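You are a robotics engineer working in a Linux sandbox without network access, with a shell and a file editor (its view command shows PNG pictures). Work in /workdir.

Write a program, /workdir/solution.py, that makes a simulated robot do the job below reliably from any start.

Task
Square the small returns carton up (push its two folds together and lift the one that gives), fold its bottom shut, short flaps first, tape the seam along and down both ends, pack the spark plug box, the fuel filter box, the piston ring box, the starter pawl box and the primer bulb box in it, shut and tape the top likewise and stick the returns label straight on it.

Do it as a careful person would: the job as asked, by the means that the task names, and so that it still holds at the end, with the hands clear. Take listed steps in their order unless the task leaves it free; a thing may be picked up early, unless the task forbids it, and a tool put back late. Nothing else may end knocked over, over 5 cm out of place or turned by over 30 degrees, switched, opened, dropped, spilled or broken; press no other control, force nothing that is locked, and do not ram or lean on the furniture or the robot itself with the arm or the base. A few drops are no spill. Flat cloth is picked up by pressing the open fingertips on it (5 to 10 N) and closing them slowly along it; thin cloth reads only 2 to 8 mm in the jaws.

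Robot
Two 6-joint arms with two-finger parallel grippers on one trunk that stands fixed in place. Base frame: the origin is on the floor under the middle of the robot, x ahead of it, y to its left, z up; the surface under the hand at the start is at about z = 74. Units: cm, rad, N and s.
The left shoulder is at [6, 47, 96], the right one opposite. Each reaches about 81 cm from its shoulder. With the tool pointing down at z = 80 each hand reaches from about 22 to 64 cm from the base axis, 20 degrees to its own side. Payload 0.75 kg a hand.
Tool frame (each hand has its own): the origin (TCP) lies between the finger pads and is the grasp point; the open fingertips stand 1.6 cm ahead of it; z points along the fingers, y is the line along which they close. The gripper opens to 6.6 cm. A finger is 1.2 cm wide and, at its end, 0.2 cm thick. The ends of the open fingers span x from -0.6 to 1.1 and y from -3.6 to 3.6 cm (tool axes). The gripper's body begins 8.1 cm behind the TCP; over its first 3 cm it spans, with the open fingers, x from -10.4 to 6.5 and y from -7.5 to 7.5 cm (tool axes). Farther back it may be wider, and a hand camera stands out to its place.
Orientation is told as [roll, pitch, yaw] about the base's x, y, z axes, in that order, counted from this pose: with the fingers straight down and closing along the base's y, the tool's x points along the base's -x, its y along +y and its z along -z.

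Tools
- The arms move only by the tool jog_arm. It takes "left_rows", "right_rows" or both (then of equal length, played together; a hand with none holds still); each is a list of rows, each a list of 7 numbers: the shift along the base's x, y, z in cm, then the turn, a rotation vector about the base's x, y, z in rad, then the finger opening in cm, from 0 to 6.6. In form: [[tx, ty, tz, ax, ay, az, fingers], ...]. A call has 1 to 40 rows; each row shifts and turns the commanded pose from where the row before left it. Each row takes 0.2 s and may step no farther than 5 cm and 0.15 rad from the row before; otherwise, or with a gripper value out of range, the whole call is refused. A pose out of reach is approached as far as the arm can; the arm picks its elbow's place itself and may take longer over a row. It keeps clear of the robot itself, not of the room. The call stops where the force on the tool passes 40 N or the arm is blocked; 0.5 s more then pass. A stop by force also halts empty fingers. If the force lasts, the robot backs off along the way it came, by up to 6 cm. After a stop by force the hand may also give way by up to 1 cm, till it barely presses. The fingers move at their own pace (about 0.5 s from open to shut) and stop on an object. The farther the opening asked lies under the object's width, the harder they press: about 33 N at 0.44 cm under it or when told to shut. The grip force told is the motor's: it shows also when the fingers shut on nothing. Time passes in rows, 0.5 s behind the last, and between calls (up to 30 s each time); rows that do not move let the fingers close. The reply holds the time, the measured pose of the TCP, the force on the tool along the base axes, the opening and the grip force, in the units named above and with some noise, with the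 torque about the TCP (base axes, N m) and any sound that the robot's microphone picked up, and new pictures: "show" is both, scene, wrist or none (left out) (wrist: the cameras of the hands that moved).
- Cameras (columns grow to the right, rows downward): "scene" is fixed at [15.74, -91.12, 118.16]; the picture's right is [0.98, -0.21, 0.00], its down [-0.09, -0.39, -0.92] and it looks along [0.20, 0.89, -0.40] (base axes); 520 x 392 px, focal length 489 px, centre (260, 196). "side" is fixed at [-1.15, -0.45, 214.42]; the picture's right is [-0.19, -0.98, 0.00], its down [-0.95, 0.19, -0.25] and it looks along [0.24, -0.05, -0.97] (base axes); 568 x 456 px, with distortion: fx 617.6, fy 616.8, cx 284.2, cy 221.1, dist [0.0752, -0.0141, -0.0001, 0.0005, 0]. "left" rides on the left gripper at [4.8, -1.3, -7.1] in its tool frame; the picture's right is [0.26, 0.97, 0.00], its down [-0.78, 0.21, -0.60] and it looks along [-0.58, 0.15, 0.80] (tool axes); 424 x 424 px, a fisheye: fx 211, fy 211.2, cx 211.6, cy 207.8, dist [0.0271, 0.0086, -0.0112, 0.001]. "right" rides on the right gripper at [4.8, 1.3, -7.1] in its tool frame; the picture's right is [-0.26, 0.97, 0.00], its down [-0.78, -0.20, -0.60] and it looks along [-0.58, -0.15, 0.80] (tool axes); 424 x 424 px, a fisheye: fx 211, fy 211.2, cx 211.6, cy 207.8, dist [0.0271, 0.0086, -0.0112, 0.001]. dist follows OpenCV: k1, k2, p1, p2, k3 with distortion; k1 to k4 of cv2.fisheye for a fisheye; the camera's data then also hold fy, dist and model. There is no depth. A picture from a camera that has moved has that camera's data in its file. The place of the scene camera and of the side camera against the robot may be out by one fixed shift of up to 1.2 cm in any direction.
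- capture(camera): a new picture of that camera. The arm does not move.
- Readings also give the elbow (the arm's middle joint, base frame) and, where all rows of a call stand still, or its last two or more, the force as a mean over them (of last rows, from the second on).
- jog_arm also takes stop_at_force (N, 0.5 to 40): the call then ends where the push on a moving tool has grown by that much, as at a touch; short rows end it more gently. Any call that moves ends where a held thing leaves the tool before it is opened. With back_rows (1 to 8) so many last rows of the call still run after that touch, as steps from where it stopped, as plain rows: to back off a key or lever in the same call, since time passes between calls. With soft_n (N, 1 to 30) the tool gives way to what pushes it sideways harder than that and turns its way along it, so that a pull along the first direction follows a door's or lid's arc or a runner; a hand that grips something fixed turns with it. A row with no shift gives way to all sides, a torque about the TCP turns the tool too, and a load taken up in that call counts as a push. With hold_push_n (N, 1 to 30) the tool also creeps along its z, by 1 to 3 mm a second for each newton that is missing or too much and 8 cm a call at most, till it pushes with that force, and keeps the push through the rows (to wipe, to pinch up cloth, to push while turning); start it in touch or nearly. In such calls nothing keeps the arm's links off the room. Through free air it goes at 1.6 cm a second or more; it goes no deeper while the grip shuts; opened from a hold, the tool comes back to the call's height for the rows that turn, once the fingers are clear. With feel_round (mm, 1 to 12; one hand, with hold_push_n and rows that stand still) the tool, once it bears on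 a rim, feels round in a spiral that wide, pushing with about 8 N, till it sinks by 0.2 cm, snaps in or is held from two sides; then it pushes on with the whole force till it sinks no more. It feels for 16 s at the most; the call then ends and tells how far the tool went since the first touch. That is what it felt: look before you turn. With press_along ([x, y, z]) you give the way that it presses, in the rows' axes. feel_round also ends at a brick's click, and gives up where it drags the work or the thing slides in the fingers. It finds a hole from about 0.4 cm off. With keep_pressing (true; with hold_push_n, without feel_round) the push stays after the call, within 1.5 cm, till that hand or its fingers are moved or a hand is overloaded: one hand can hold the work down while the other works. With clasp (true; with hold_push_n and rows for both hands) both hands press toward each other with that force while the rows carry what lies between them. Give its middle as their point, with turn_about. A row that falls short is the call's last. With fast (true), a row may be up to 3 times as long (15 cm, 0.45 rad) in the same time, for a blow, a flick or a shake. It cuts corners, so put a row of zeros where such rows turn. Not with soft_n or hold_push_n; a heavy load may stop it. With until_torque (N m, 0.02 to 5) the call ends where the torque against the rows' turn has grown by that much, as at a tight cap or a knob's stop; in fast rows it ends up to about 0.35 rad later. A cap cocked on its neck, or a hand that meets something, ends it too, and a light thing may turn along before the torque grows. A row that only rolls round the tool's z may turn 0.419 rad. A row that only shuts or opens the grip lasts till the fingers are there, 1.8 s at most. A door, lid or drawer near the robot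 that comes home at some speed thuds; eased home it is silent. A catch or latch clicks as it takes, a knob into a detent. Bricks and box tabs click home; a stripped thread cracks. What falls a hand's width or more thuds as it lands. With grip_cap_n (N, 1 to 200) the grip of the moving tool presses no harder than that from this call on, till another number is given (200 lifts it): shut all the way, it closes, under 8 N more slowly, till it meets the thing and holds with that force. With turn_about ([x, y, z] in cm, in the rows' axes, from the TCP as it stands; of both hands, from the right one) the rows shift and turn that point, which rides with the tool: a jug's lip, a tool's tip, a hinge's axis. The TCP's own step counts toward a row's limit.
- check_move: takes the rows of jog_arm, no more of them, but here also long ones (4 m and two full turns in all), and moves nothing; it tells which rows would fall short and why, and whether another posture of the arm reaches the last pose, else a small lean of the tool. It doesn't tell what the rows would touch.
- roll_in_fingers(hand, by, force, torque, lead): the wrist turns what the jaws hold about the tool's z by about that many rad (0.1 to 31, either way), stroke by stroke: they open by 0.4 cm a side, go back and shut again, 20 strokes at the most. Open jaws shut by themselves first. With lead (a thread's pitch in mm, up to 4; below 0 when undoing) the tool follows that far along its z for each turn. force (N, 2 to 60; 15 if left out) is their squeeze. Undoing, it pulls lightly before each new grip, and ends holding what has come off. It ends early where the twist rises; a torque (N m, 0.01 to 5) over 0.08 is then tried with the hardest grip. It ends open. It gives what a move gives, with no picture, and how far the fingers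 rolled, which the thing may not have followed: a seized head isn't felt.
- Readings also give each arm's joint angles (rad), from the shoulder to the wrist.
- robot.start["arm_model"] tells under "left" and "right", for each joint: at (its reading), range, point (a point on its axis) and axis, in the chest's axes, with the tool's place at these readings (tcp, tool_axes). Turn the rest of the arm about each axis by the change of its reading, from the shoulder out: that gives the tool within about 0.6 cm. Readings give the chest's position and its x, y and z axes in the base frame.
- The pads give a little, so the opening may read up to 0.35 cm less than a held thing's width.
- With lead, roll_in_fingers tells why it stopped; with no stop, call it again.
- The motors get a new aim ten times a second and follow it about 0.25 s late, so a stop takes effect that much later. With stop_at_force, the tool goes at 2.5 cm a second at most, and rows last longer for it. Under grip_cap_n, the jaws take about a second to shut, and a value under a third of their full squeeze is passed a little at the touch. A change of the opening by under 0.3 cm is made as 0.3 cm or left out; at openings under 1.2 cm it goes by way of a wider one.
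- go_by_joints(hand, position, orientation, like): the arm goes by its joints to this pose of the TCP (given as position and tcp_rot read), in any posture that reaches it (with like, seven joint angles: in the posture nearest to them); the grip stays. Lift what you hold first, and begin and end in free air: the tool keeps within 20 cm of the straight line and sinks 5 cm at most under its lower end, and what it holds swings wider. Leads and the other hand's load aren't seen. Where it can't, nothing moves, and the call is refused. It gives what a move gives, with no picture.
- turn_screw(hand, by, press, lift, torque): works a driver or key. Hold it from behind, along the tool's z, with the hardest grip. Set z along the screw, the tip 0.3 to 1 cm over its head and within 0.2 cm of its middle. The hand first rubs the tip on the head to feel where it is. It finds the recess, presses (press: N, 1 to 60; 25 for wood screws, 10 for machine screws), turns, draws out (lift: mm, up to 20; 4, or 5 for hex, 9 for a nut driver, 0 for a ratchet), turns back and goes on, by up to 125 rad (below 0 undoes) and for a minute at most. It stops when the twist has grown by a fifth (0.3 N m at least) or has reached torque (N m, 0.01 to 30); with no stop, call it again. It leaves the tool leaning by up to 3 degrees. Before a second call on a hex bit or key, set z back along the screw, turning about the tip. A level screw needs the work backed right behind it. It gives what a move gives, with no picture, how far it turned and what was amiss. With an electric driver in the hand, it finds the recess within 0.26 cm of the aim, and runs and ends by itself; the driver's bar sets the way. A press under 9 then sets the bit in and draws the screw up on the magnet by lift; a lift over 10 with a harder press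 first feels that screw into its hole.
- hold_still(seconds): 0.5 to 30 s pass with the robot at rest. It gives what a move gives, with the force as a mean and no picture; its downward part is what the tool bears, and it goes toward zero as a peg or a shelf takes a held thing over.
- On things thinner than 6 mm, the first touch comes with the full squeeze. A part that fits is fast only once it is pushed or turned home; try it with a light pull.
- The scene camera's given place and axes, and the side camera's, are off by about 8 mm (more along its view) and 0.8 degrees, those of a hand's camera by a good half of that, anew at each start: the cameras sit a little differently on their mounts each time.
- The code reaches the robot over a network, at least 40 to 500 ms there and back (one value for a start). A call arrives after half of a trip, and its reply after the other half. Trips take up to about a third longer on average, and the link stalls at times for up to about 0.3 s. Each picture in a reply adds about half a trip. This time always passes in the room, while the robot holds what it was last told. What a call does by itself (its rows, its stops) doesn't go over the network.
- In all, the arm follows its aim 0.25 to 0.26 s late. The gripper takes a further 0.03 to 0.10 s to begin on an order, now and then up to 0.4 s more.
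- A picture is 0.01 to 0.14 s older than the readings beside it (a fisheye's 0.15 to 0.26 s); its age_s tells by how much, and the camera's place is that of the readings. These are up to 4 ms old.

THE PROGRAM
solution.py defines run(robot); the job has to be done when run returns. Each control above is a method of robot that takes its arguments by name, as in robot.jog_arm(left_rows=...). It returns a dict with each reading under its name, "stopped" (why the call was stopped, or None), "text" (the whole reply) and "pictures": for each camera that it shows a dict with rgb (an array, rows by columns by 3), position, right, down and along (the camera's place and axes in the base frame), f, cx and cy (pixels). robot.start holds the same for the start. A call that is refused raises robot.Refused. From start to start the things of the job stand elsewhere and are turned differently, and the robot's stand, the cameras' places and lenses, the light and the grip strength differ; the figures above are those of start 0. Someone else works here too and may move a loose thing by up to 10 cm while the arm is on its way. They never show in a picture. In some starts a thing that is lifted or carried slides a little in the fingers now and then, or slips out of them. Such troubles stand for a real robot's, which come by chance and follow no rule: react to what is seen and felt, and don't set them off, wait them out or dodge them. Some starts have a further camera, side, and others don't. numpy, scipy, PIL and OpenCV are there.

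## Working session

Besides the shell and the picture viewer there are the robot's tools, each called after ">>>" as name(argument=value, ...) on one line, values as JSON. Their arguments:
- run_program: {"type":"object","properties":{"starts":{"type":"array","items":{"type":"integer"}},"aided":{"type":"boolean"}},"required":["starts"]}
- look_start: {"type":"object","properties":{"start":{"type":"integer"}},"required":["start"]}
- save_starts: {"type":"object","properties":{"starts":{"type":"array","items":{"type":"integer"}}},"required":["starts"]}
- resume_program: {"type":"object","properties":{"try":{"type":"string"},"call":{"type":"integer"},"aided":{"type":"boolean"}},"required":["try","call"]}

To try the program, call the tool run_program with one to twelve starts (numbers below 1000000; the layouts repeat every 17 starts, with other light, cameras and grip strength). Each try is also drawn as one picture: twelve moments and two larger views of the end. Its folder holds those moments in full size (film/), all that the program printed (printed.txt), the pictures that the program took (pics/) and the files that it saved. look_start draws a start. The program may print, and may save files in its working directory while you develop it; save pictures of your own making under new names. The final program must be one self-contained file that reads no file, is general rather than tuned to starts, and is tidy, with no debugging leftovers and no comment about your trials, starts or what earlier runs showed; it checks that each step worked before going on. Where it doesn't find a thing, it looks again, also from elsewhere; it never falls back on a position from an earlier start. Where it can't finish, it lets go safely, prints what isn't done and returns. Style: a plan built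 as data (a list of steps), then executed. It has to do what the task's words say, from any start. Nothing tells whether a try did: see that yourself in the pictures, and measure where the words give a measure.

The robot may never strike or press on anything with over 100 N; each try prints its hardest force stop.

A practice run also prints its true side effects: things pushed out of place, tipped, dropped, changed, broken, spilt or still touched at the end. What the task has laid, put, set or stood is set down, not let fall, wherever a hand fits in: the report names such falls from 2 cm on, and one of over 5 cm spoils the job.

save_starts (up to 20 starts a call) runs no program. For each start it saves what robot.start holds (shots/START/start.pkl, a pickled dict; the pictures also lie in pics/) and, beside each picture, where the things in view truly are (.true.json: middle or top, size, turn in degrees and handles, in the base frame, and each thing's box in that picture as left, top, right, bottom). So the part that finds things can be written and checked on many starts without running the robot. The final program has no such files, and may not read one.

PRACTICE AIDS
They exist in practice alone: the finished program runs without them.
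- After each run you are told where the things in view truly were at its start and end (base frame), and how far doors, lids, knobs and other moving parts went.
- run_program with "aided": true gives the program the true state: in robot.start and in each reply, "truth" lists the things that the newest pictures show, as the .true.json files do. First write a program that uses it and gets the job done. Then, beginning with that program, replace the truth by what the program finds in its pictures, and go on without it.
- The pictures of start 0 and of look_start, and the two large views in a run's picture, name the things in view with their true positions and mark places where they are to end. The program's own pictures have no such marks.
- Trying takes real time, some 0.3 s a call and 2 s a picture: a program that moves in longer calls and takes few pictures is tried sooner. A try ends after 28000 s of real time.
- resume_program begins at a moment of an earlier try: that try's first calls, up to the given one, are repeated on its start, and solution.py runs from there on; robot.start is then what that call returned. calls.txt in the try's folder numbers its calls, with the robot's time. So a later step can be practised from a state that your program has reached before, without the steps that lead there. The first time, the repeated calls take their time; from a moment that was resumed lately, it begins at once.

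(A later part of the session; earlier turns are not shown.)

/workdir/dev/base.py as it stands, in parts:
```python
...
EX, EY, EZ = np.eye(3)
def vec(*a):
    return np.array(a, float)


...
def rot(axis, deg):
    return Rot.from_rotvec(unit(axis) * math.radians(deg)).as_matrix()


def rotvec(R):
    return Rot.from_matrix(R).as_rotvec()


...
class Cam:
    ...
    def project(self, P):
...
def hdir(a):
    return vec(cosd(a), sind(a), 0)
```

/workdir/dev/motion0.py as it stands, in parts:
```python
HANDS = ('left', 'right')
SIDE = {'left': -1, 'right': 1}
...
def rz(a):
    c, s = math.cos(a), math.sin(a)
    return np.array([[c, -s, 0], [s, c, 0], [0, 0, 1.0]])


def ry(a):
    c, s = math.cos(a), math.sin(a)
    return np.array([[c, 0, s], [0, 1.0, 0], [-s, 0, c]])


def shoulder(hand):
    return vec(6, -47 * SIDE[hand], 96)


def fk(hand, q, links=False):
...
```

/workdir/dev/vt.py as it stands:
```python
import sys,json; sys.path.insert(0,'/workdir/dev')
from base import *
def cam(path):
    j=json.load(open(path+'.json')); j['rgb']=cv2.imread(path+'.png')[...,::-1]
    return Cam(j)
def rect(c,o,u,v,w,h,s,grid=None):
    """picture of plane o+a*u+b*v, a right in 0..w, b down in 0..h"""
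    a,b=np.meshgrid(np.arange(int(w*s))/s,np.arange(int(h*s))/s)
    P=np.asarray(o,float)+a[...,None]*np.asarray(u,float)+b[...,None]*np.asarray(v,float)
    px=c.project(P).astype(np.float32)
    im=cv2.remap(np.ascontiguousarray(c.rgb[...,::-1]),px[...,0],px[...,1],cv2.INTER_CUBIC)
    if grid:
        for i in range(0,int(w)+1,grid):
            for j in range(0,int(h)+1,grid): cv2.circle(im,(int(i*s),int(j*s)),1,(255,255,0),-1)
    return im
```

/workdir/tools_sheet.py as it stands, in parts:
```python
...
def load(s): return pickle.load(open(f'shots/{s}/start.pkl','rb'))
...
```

View /workdir/view/a.png

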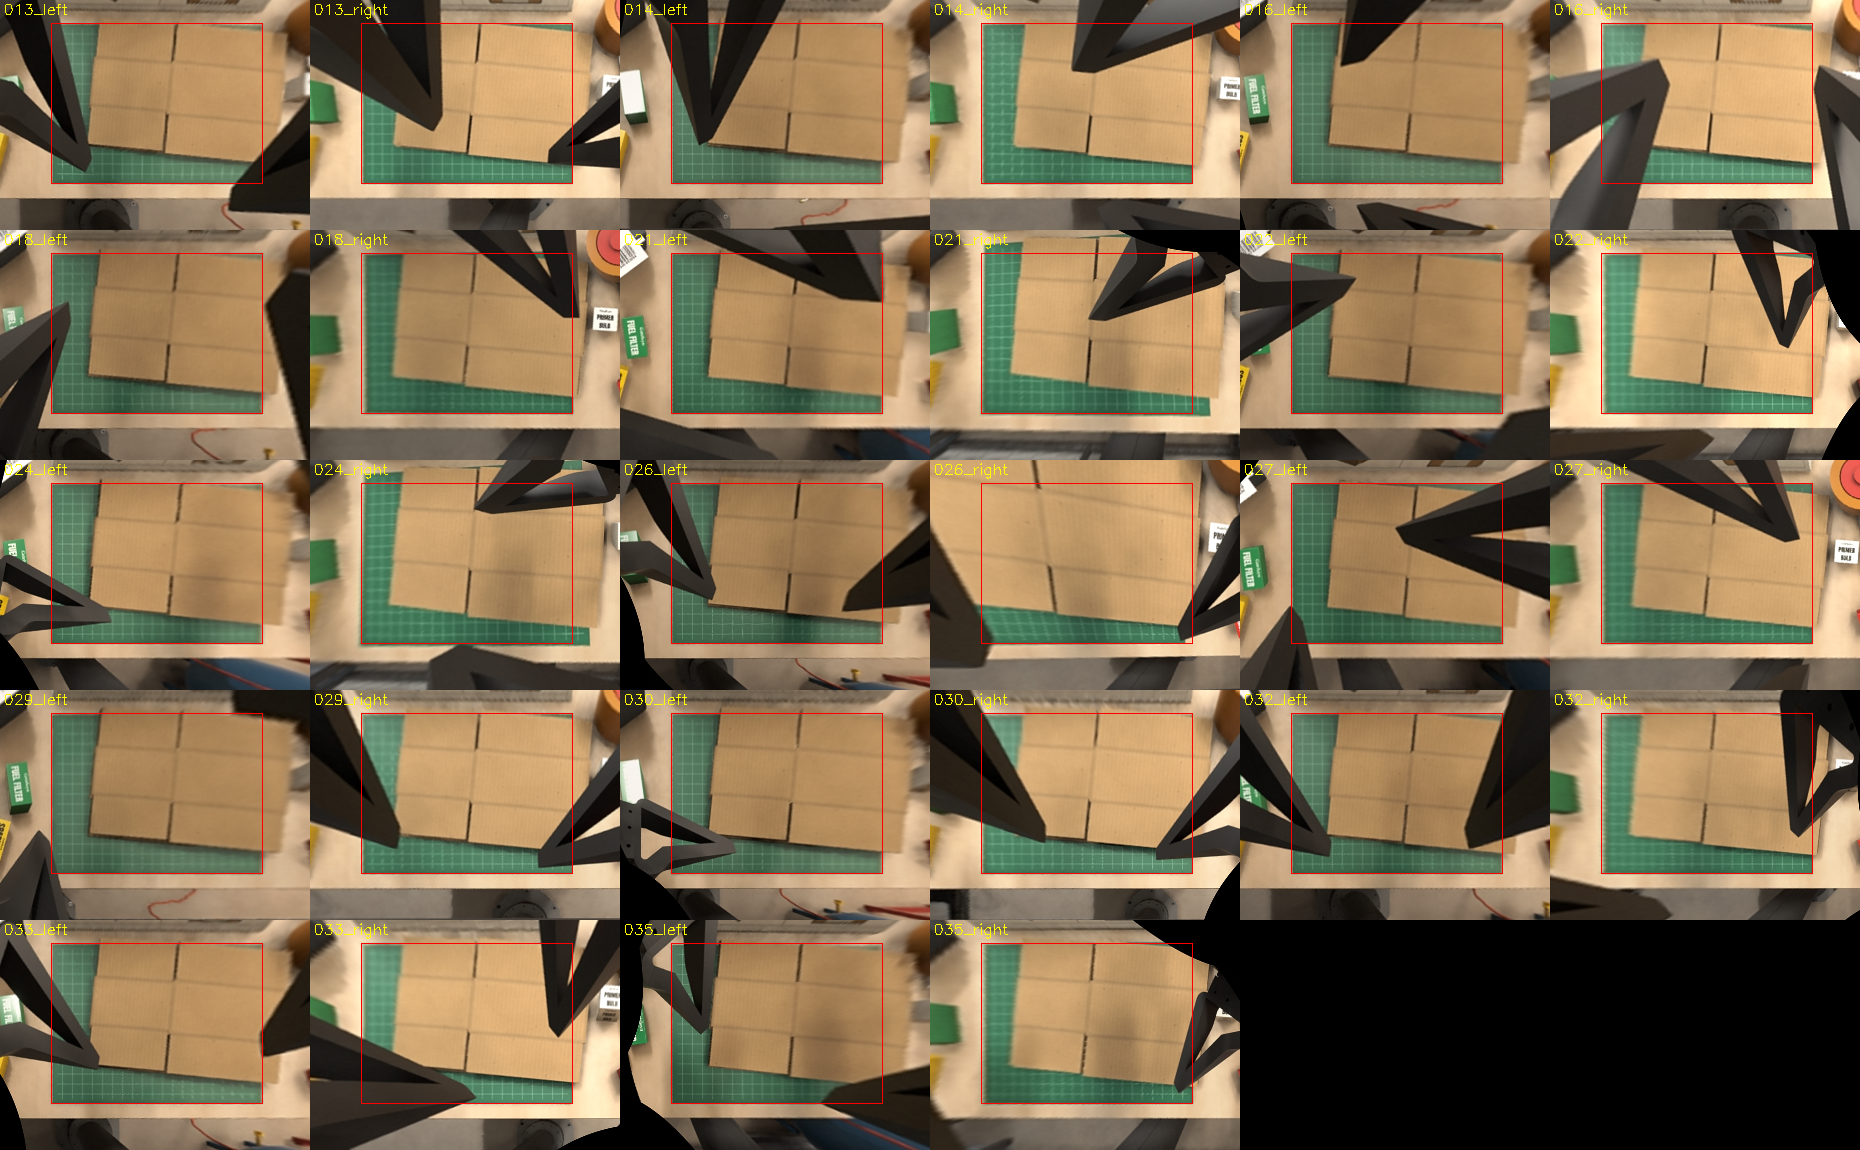

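```bash
cd /workdir && cat > t8.py <<'E'
import sys,re,pickle; sys.path.insert(0,'dev')
from vt import *
exec(open('dev/motion0.py').read())
from scipy.optimize import least_squares
np.set_printoptions(linewidth=200,suppress=True)
out=pickle.load(open('view/fit8.pkl','rb'))
Q=[eval(l[2:]) for l in open('runs/008_start0/printed.txt') if l.startswith('Q ')]
for hi,h in enumerate(HANDS):
    fs=[f for f in out if f.endswith(h)]
    D=[(np.array(Q[i][hi]),cam(f),*out[f]) for i,f in enumerate(fs) if out[f][4]<0.3]
    def model(q,c,x):
        p,R=fk(h,q); e,w=fk(h,q,True); S=shoulder(h)
        # gravity levers
        s=SIDE[h]; A=rz(s*q[0]); B=A@ry(q[1]+q[2]); ax=[s*EZ,A[:,1],A[:,1],s*B[:,2],(B@rz(s*q[3]))[:,1],s*R[:,2]]
        org=[S,S,e,e,w,w]; com=w+9*R[:,2]-1.5*R[:,0]
        ms=[(0.8,(S+e)/2,2),(0.85,(e+w)/2,3),(0.9,com,6)]
        tau=np.array([sum(np.cross(pt-org[j],-EZ*m*.098)@ax[j] for m,pt,k in ms if j<k) for j in range(6)])
        dq=x[:6]+x[12:18]*tau+x[18:24]*np.tanh(tau/0.05)
        p2,R2=fk(h,q+np.radians(dq))
        cp=p2+R2@(R.T@(c.p-p)+x[9:12]); cR=R2@Rot.from_rotvec(np.radians(x[6:9])).as_matrix()@R.T
        return np.r_[rotvec(cR),cp-c.p+vec(x[24],x[25],0)],p2-p,tau
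    for name,pr in (('offsets',[4]*6+[.4]*3+[.3]*3+[1e-3]*12+[.5,.5]),('+sag',[4]*6+[.4]*3+[.3]*3+[3]*6+[1e-3]*6+[.5,.5]),('+play',[4]*6+[.4]*3+[.3]*3+[3]*6+[1]*6+[.5,.5])):
        def res(x):
            r=[]
            for q,c,m,C,*_ in D:
                L=np.linalg.cholesky(np.linalg.inv(C*0.3+np.diag(vec(.003,.003,.003,.08,.08,.08)**2)))
                r+=list(L.T@(model(q,c,x)[0]-m))
            return np.r_[r,x/pr]
        r=least_squares(res,np.zeros(26),loss='soft_l1'); x=r.x
        E=np.array([model(q,c,x)[0]-m for q,c,m,*_ in D])
        print(h,name,'cost %.0f'%r.cost,'rms',np.degrees(E[:,:3]).std(0).round(2),E[:,3:].std(0).round(2)); print('   ',x[:6].round(1),x[6:12].round(1),x[12:18].round(2),x[18:24].round(2),x[24:].round(1))
    for (q,c,m,*_),e in zip(D,E): print(q.round(1),np.degrees(e[:3]).round(1),e[3:].round(1),'tcp err',model(q,c,x)[1].round(1),'tau',model(q,c,x)[2].round(2))
E
python t8.py
```

```text
left offsets cost 25 rms [0.12 0.14 0.09] [0.11 0.09 0.07]
    [-0.8  0.1 -0.8  4.3 -0.5  2.5] [ 0.2 -0.4 -0.1 -0.5  0.3  0.5] [-0.  0. -0.  0. -0. -0.] [ 0.  0. -0.  0. -0. -0.] [-1.   0.3]
left +sag cost 22 rms [0.12 0.12 0.1 ] [0.08 0.09 0.07]
    [-0.9 -0.1  0.   4.3 -0.6  2.4] [ 0.1 -0.4 -0.  -0.5  0.3  0.5] [-0.    0.02 -0.2  -0.05 -0.22 -1.36] [-0. -0.  0. -0.  0.  0.] [-1.   0.2]
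left +play cost 22 rms [0.12 0.12 0.1 ] [0.08 0.09 0.07]
    [-0.9 -0.2  0.1  4.3 -0.6  2.3] [ 0.1 -0.4 -0.  -0.5  0.3  0.5] [-0.    0.02 -0.2   0.17 -0.24 -1.51] [-0.   -0.01  0.   -0.09 -0.    0.  ] [-0.9  0.2]
[0.7 0.2 1.6 0.5 1.5 0.2] [-0.1 -0.2  0. ] [-0.1  0.  -0. ] tcp err [ 0.2 -1.   1. ] tau [ 0.    6.42  3.75 -0.36 -0.06  0.06]
[ 0.9  0.1  1.9  0.2  1.2 -0.4] [0.2 0.1 0. ] [-0. -0.  0.] tcp err [-0.2 -1.1  0.6] tau [ 0.    5.24  3.61 -0.15  0.04  0.02]
[ 0.8 -0.2  2.  -0.   1.2 -0.7] [0.1 0.1 0. ] [ 0.  -0.2  0.1] tcp err [-0.2 -1.   0.5] tau [ 0.    4.    3.98 -0.06  0.21 -0.01]
[ 1.1 -0.4  2.5 -1.5  0.6 -0.9] [0.1 0.  0. ] [ 0.1  0.  -0. ] tcp err [ 0.2  0.3 -0.2] tau [ 0.    2.79  3.88  0.33 -0.13 -0.05]
[0.2 0.4 1.6 1.2 1.6 1. ] [ 0.2  0.1 -0. ] [ 0.  -0.1  0.1] tcp err [ 1.2 -0.1  1.5] tau [ 0.    7.2   3.41 -0.63 -0.32  0.01]
[ 0.2 -0.2  2.4  1.5  0.8  1.5] [-0.  -0.   0.2] [-0. -0.  0.] tcp err [1.4 0.4 1.2] tau [ 0.    3.69  3.5  -0.44 -0.3  -0.04]
[ 0.2  0.4  2.   1.2  1.5 -0.2] [-0.1  0.1  0. ] [0.  0.1 0.1] tcp err [ 1.7 -0.2  1. ] tau [ 0.    6.38  2.59 -0.5  -0.52  0.1 ]
[ 0.6  0.2  2.   0.7  0.9 -0.3] [-0. -0.  0.] [ 0.   0.1 -0. ] tcp err [ 0.9 -0.8  1. ] tau [ 0.    5.8   3.35 -0.32  0.01  0.07]
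[ 0.7  0.7  0.7 -0.2  1.8 -1.9] [ 0.4 -0.2 -0.3] [-0.2 -0.2 -0.1] tcp err [-0.1 -0.6  0. ] tau [ 0.    8.76  3.72  0.04 -0.1   0.02]
[ 1.2 -0.5  2.6 -1.1  0.8 -0.5] [0.1 0.  0.1] [0.  0.  0.1] tcp err [-0.2  0.1 -0.4] tau [ 0.    1.93  3.73  0.35 -0.03 -0.08]
[ 0.4  0.2  2.4  1.5  1.1 -0.6] [0.1 0.1 0.1] [ 0.   0.1 -0. ] tcp err [ 1.8 -0.1  0.8] tau [ 0.    5.03  2.37 -0.34 -0.52  0.11]
[0.7 0.3 1.5 0.5 1.4 0.5] [ 0.1 -0.2 -0. ] [-0.1 -0.1 -0. ] tcp err [ 0.3 -1.   1.1] tau [ 0.    6.84  3.83 -0.33 -0.    0.05]
[ 0.6  0.1  2.   0.8  1.1 -0.1] [ 0.  -0.1 -0. ] [ 0. -0. -0.] tcp err [ 0.9 -0.8  1.1] tau [ 0.    5.66  3.51 -0.4  -0.05  0.08]
[ 0.4  0.6  1.5  0.6  1.5 -0.7] [-0.  -0.3  0. ] [-0.1  0.   0.1] tcp err [ 0.8 -0.9  0.9] tau [ 0.    7.91  3.18 -0.45 -0.29  0.09]
right offsets cost 15 rms [0.32 0.12 0.21] [0.13 0.12 0.25]
    [ 1.4  0.1 -0.  -3.2 -3.   5. ] [-0.1 -0.1  0.  -0.7 -0.   0.5] [-0. -0. -0.  0. -0.  0.] [ 0.  0. -0.  0. -0. -0.] [-1.5 -0.3]
right +sag cost 13 rms [0.3  0.07 0.18] [0.13 0.12 0.23]
    [ 1.4 -0.1 -0.3 -3.1 -3.1  4.9] [-0.1 -0.   0.  -0.7 -0.1  0.5] [-0.   -0.    0.12  0.39 -0.43  0.61] [-0. -0. -0. -0. -0. -0.] [-1.5 -0.3]
right +play cost 13 rms [0.3  0.08 0.18] [0.13 0.12 0.23]
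    [ 1.3 -0.1 -0.3 -3.1 -3.2  5. ] [-0.1 -0.   0.  -0.7 -0.   0.5] [ 0.   -0.    0.13  0.6  -0.38  1.28] [-0.   -0.   -0.02 -0.11 -0.02 -0.14] [-1.5 -0.3]
[0.6 0.4 1.4 0.7 1.4 0.6] [-0.   0.1  0. ] [0.1 0.1 0.1] tcp err [ 0.3  0.3 -0.9] tau [ 0.    7.54  3.7  -0.44 -0.1   0.06]
[0.4 0.1 1.9 1.1 1.  1.2] [-0.1 -0.  -0. ] [-0.   0.1  0. ] tcp err [ 0.1  0.1 -1. ] tau [ 0.    5.83  3.72 -0.48 -0.11  0.02]
[ 1.3  0.1  1.9 -1.   1.2 -1.3] [-0.2 -0.1 -0. ] [-0.1  0.1  0. ] tcp err [-0.5  1.8  0.5] tau [ 0.    5.53  3.61  0.51 -0.16  0.01]
[ 0.4  0.6  1.1  0.2  2.  -1.2] [ 0.9  0.  -0.6] [-0.4 -0.4 -0.7] tcp err [ 0.7  0.4 -0.7] tau [ 0.    8.    3.55 -0.28 -0.33  0.07]
[ 0.5  0.7  1.2  0.6  1.7 -0.8] [ 0.2  0.  -0.2] [-0.1 -0.  -0.1] tcp err [ 0.3  0.3 -1. ] tau [ 0.    8.53  3.31 -0.48 -0.33  0.09]
[ 0.5  0.6  1.1  0.1  1.9 -1.3] [ 0.  0. -0.] [ 0. -0. -0.] tcp err [ 0.7  0.4 -0.5] tau [ 0.    8.16  3.6  -0.22 -0.29  0.06]
[0.7 0.  2.  0.7 1.1 0.4] [-0.1  0.1 -0. ] [ 0. -0.  0.] tcp err [ 0.5  0.1 -0.6] tau [ 0.    5.23  3.82 -0.34  0.09  0.07]
[0.8 0.1 2.1 0.9 0.7 0. ] [-0.1 -0.1  0. ] [ 0.  -0.   0.1] tcp err [ 0.3  0.  -0.5] tau [ 0.    5.44  3.33 -0.25  0.05  0.08]
[ 0.4  0.4  1.8  0.8  1.4 -0.8] [-0.1  0.   0.2] [ 0. -0. -0.] tcp err [ 0.1 -0.1 -1.1] tau [ 0.    6.76  2.99 -0.49 -0.35  0.1 ]
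[ 0.8  0.1  1.9  0.3  1.  -0.2] [ 0.3  0.2 -0. ] [ 0.1 -0.1 -0.1] tcp err [ 0.6  0.4 -0.2] tau [ 0.    5.72  3.64 -0.19  0.16  0.04]
[ 0.3  0.8  1.4  0.9  1.9 -0.4] [ 0.3  0.  -0.1] [-0.1  0.  -0.2] tcp err [-0.3  0.4 -1.4] tau [ 0.    8.2   2.85 -0.54 -0.52  0.12]
```

```bash
cd /workdir
cat > t9.py <<'E'
import sys,re,pickle; sys.path.insert(0,'dev')
from vt import *
exec(open('dev/motion0.py').read())
from scipy.optimize import least_squares
np.set_printoptions(linewidth=200,suppress=True)
out=pickle.load(open('view/fit8.pkl','rb'))
Q=[eval(l[2:]) for l in open('runs/008_start0/printed.txt') if l.startswith('Q ')]
D=[]
for hi,h in enumerate(HANDS):
    fs=[f for f in out if f.endswith(h)]
    D+=[(hi,np.array(Q[i][hi]),cam(f),*out[f]) for i,f in enumerate(fs) if out[f][4]<0.3]
def model(hi,q,c,X):
    h=HANDS[hi]; x=X[12*hi:]
    p,R=fk(h,q); p2,R2=fk(h,q+np.radians(x[:6]))
    cp=p2+R2@(R.T@(c.p-p)+x[9:12]); cR=R2@Rot.from_rotvec(np.radians(x[6:9])).as_matrix()@R.T
    return np.r_[rotvec(cR),cp-c.p+X[24:27]]
for zs in (1e-3,1):
    pr=np.array(([1.5,.7,.7,4,4,4]+[.4]*3+[.4]*3)*2+[3,3,zs])
    def res(x):
        r=[]
        for hi,q,c,m,C,*_ in D:
            L=np.linalg.cholesky(np.linalg.inv(C*0.3+np.diag(vec(.001,.001,.001,.03,.03,.03)**2)))
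            r+=list(L.T@(model(hi,q,c,x)-m))
        return np.r_[r,x/pr]
    r=least_squares(res,np.zeros(27),loss='soft_l1'); x=r.x; sd=np.sqrt(np.diag(np.linalg.inv(r.jac.T@r.jac)))
    print(r.cost); print(x[:12].round(2),x[12:24].round(2),x[24:].round(2),sep='\n'); print(sd.round(2))
    if zs<1: X=x
ims=[]
import copy
for k in (0,4,8,14,15,19):
    hi,q,c,*_=D[k]; m=model(hi,q,c,X); m[3:]-=X[24:]
    d=copy.copy(c); d.R=Rot.from_rotvec(m[:3]).as_matrix()@c.R; d.p=c.p+m[3:]
    im=rect(d,vec(60,22,75.4),-EY,-EX,50,34,12)
    a,n=hdir(-5.7),hdir(84.3); C=vec(44.33,-4.3,0)
    def px(u,v): P=C+u*a+v*n; return int((22-P[1])*12),int((60-P[0])*12)
    for u,v in ((12.55,3.5),(-12.55,3.5),(5.05,3.5),(-5.05,3.5),(12.55,-18.5),(-12.55,-18.5),(12.2,18.5),(-12.2,18.5),(5.05,-18.5),(-5.05,-18.5)): cv2.circle(im,px(u,v),2,(0,0,255),-1)
    ims.append(im)
cv2.imwrite('view/a.png',np.vstack([np.hstack(ims[i:i+3]) for i in (0,3)]))
E
python t9.py
```

```text
132.5312623802153
[-1.27  0.43 -1.02  4.19 -0.37  2.06  0.12 -0.4  -0.07 -0.43  0.33  0.29]
[ 1.48 -0.1   0.23 -3.33 -2.95  5.08 -0.21 -0.27  0.02 -0.62 -0.06  0.43]
[-1.27 -0.22 -0.  ]
[0.07 0.1  0.08 0.05 0.05 0.41 0.06 0.06 0.41 0.04 0.04 0.05 0.06 0.1  0.11 0.05 0.06 0.4  0.06 0.07 0.4  0.04 0.04 0.05 0.05 0.06 0.  ]
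124.42208414273449
[-1.14  0.12 -0.9   4.2  -0.34  2.23  0.15 -0.44 -0.06 -0.38  0.3   0.23]
[ 1.55 -0.46  0.45 -3.35 -2.9   5.2  -0.22 -0.27  0.02 -0.61 -0.02  0.39]
[-1.15 -0.19 -0.25]
[0.07 0.12 0.09 0.04 0.05 0.41 0.06 0.06 0.41 0.05 0.04 0.05 0.07 0.14 0.12 0.05 0.06 0.41 0.06 0.07 0.4  0.04 0.04 0.06 0.06 0.06 0.06]
```

View /workdir/view/a.png

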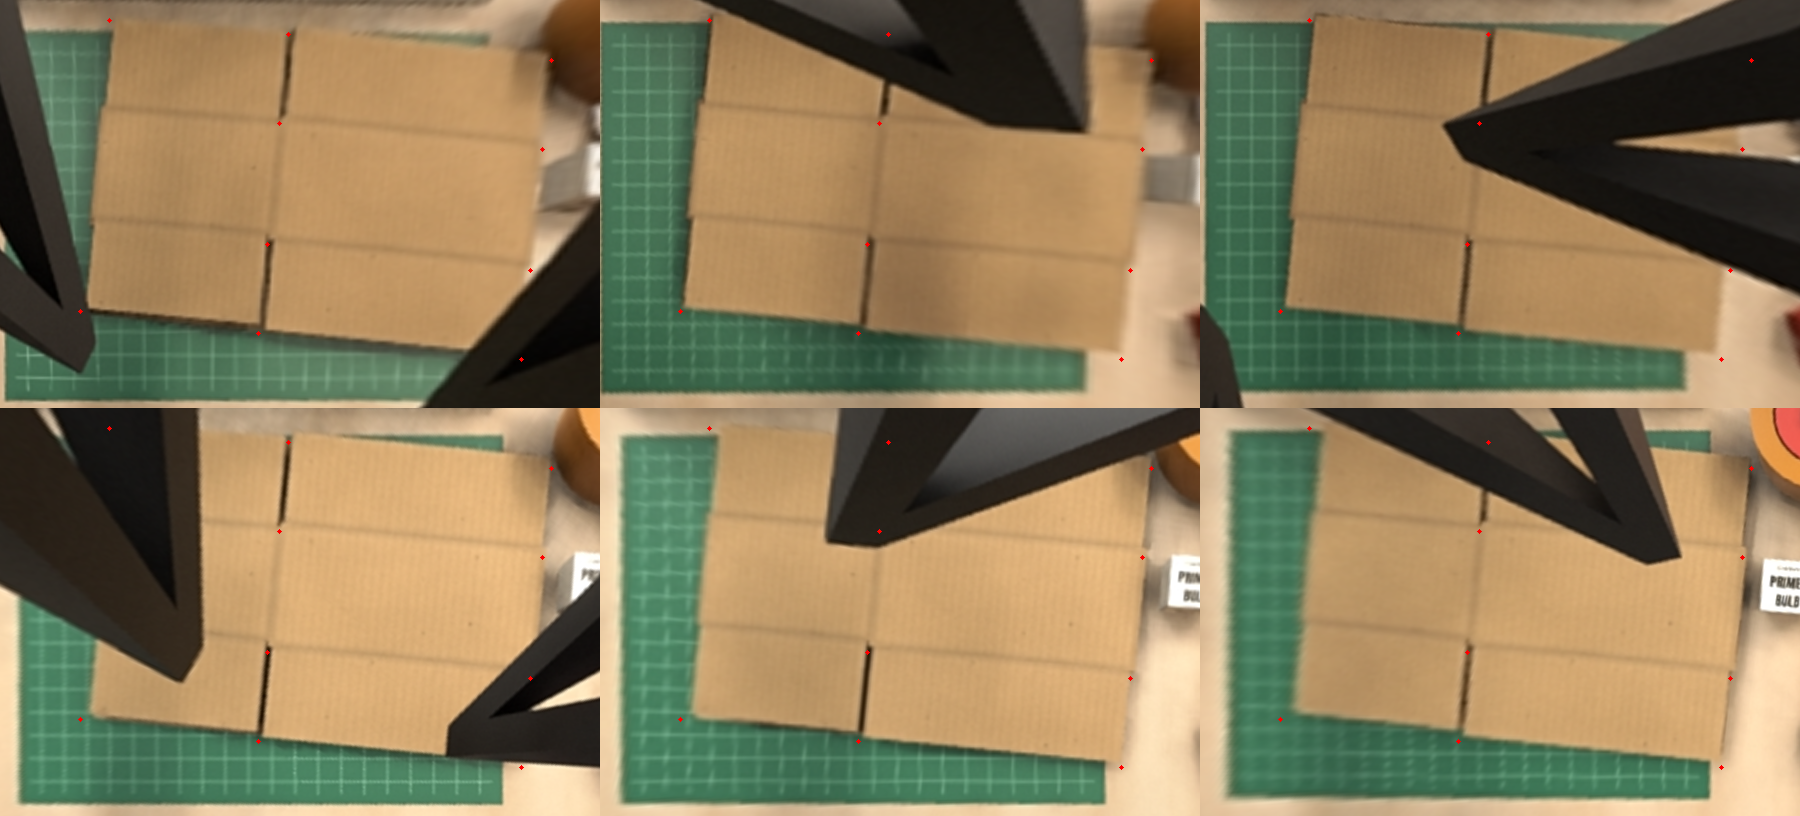

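```bash
cd /workdir && cat > t10.py <<'E'
import sys,re,pickle; sys.path.insert(0,'dev')
from vt import *
exec(open('dev/motion0.py').read())
Q=[eval(l[2:]) for l in open('runs/008_start0/printed.txt') if l.startswith('Q ')]
X=[vec(0.12,-0.4,-0.07,-0.43,0.33,0.29),vec(-0.21,-0.27,0.02,-0.62,-0.06,0.43)]
ims=[]
for hi,h in enumerate(HANDS):
    c=cam('runs/008_start0/pics/013_'+h); p,R=fk(h,np.array(Q[0][hi]))
    print(h,(R.T@(c.p-p)).round(2),(R.T@c.R).T.round(3))
    im=cv2.resize(cv2.convertScaleAbs(c.rgb[...,::-1],alpha=1.6),None,fx=4,fy=4,interpolation=cv2.INTER_CUBIC)
    c.p=R.T@(c.p-p); c.R=R.T@c.R
    for k,col in ((0,(0,0,255)),(1,(0,255,0))):
        if k: c.p=c.p+X[hi][3:]; c.R=rot(X[hi][:3],np.linalg.norm(X[hi][:3]))@c.R
        for y in (-3.4,3.4):
            for x in (-0.3,0,0.3):
                u=(c.project(vec(x,y,1.6))+.5)*4; cv2.circle(im,(int(u[0]),int(u[1])),3,col,-1)
    ims.append(im[450:950])
cv2.imwrite('view/a.png',np.vstack(ims))
E
python t10.py
```

```text
left [ 4.91 -1.31 -7.08] [[ 0.255  0.967  0.001]
 [-0.775  0.205 -0.597]
 [-0.578  0.152  0.802]]
right [ 4.82  1.18 -7.17] [[-0.257  0.966 -0.   ]
 [-0.775 -0.206 -0.598]
 [-0.578 -0.153  0.802]]
```

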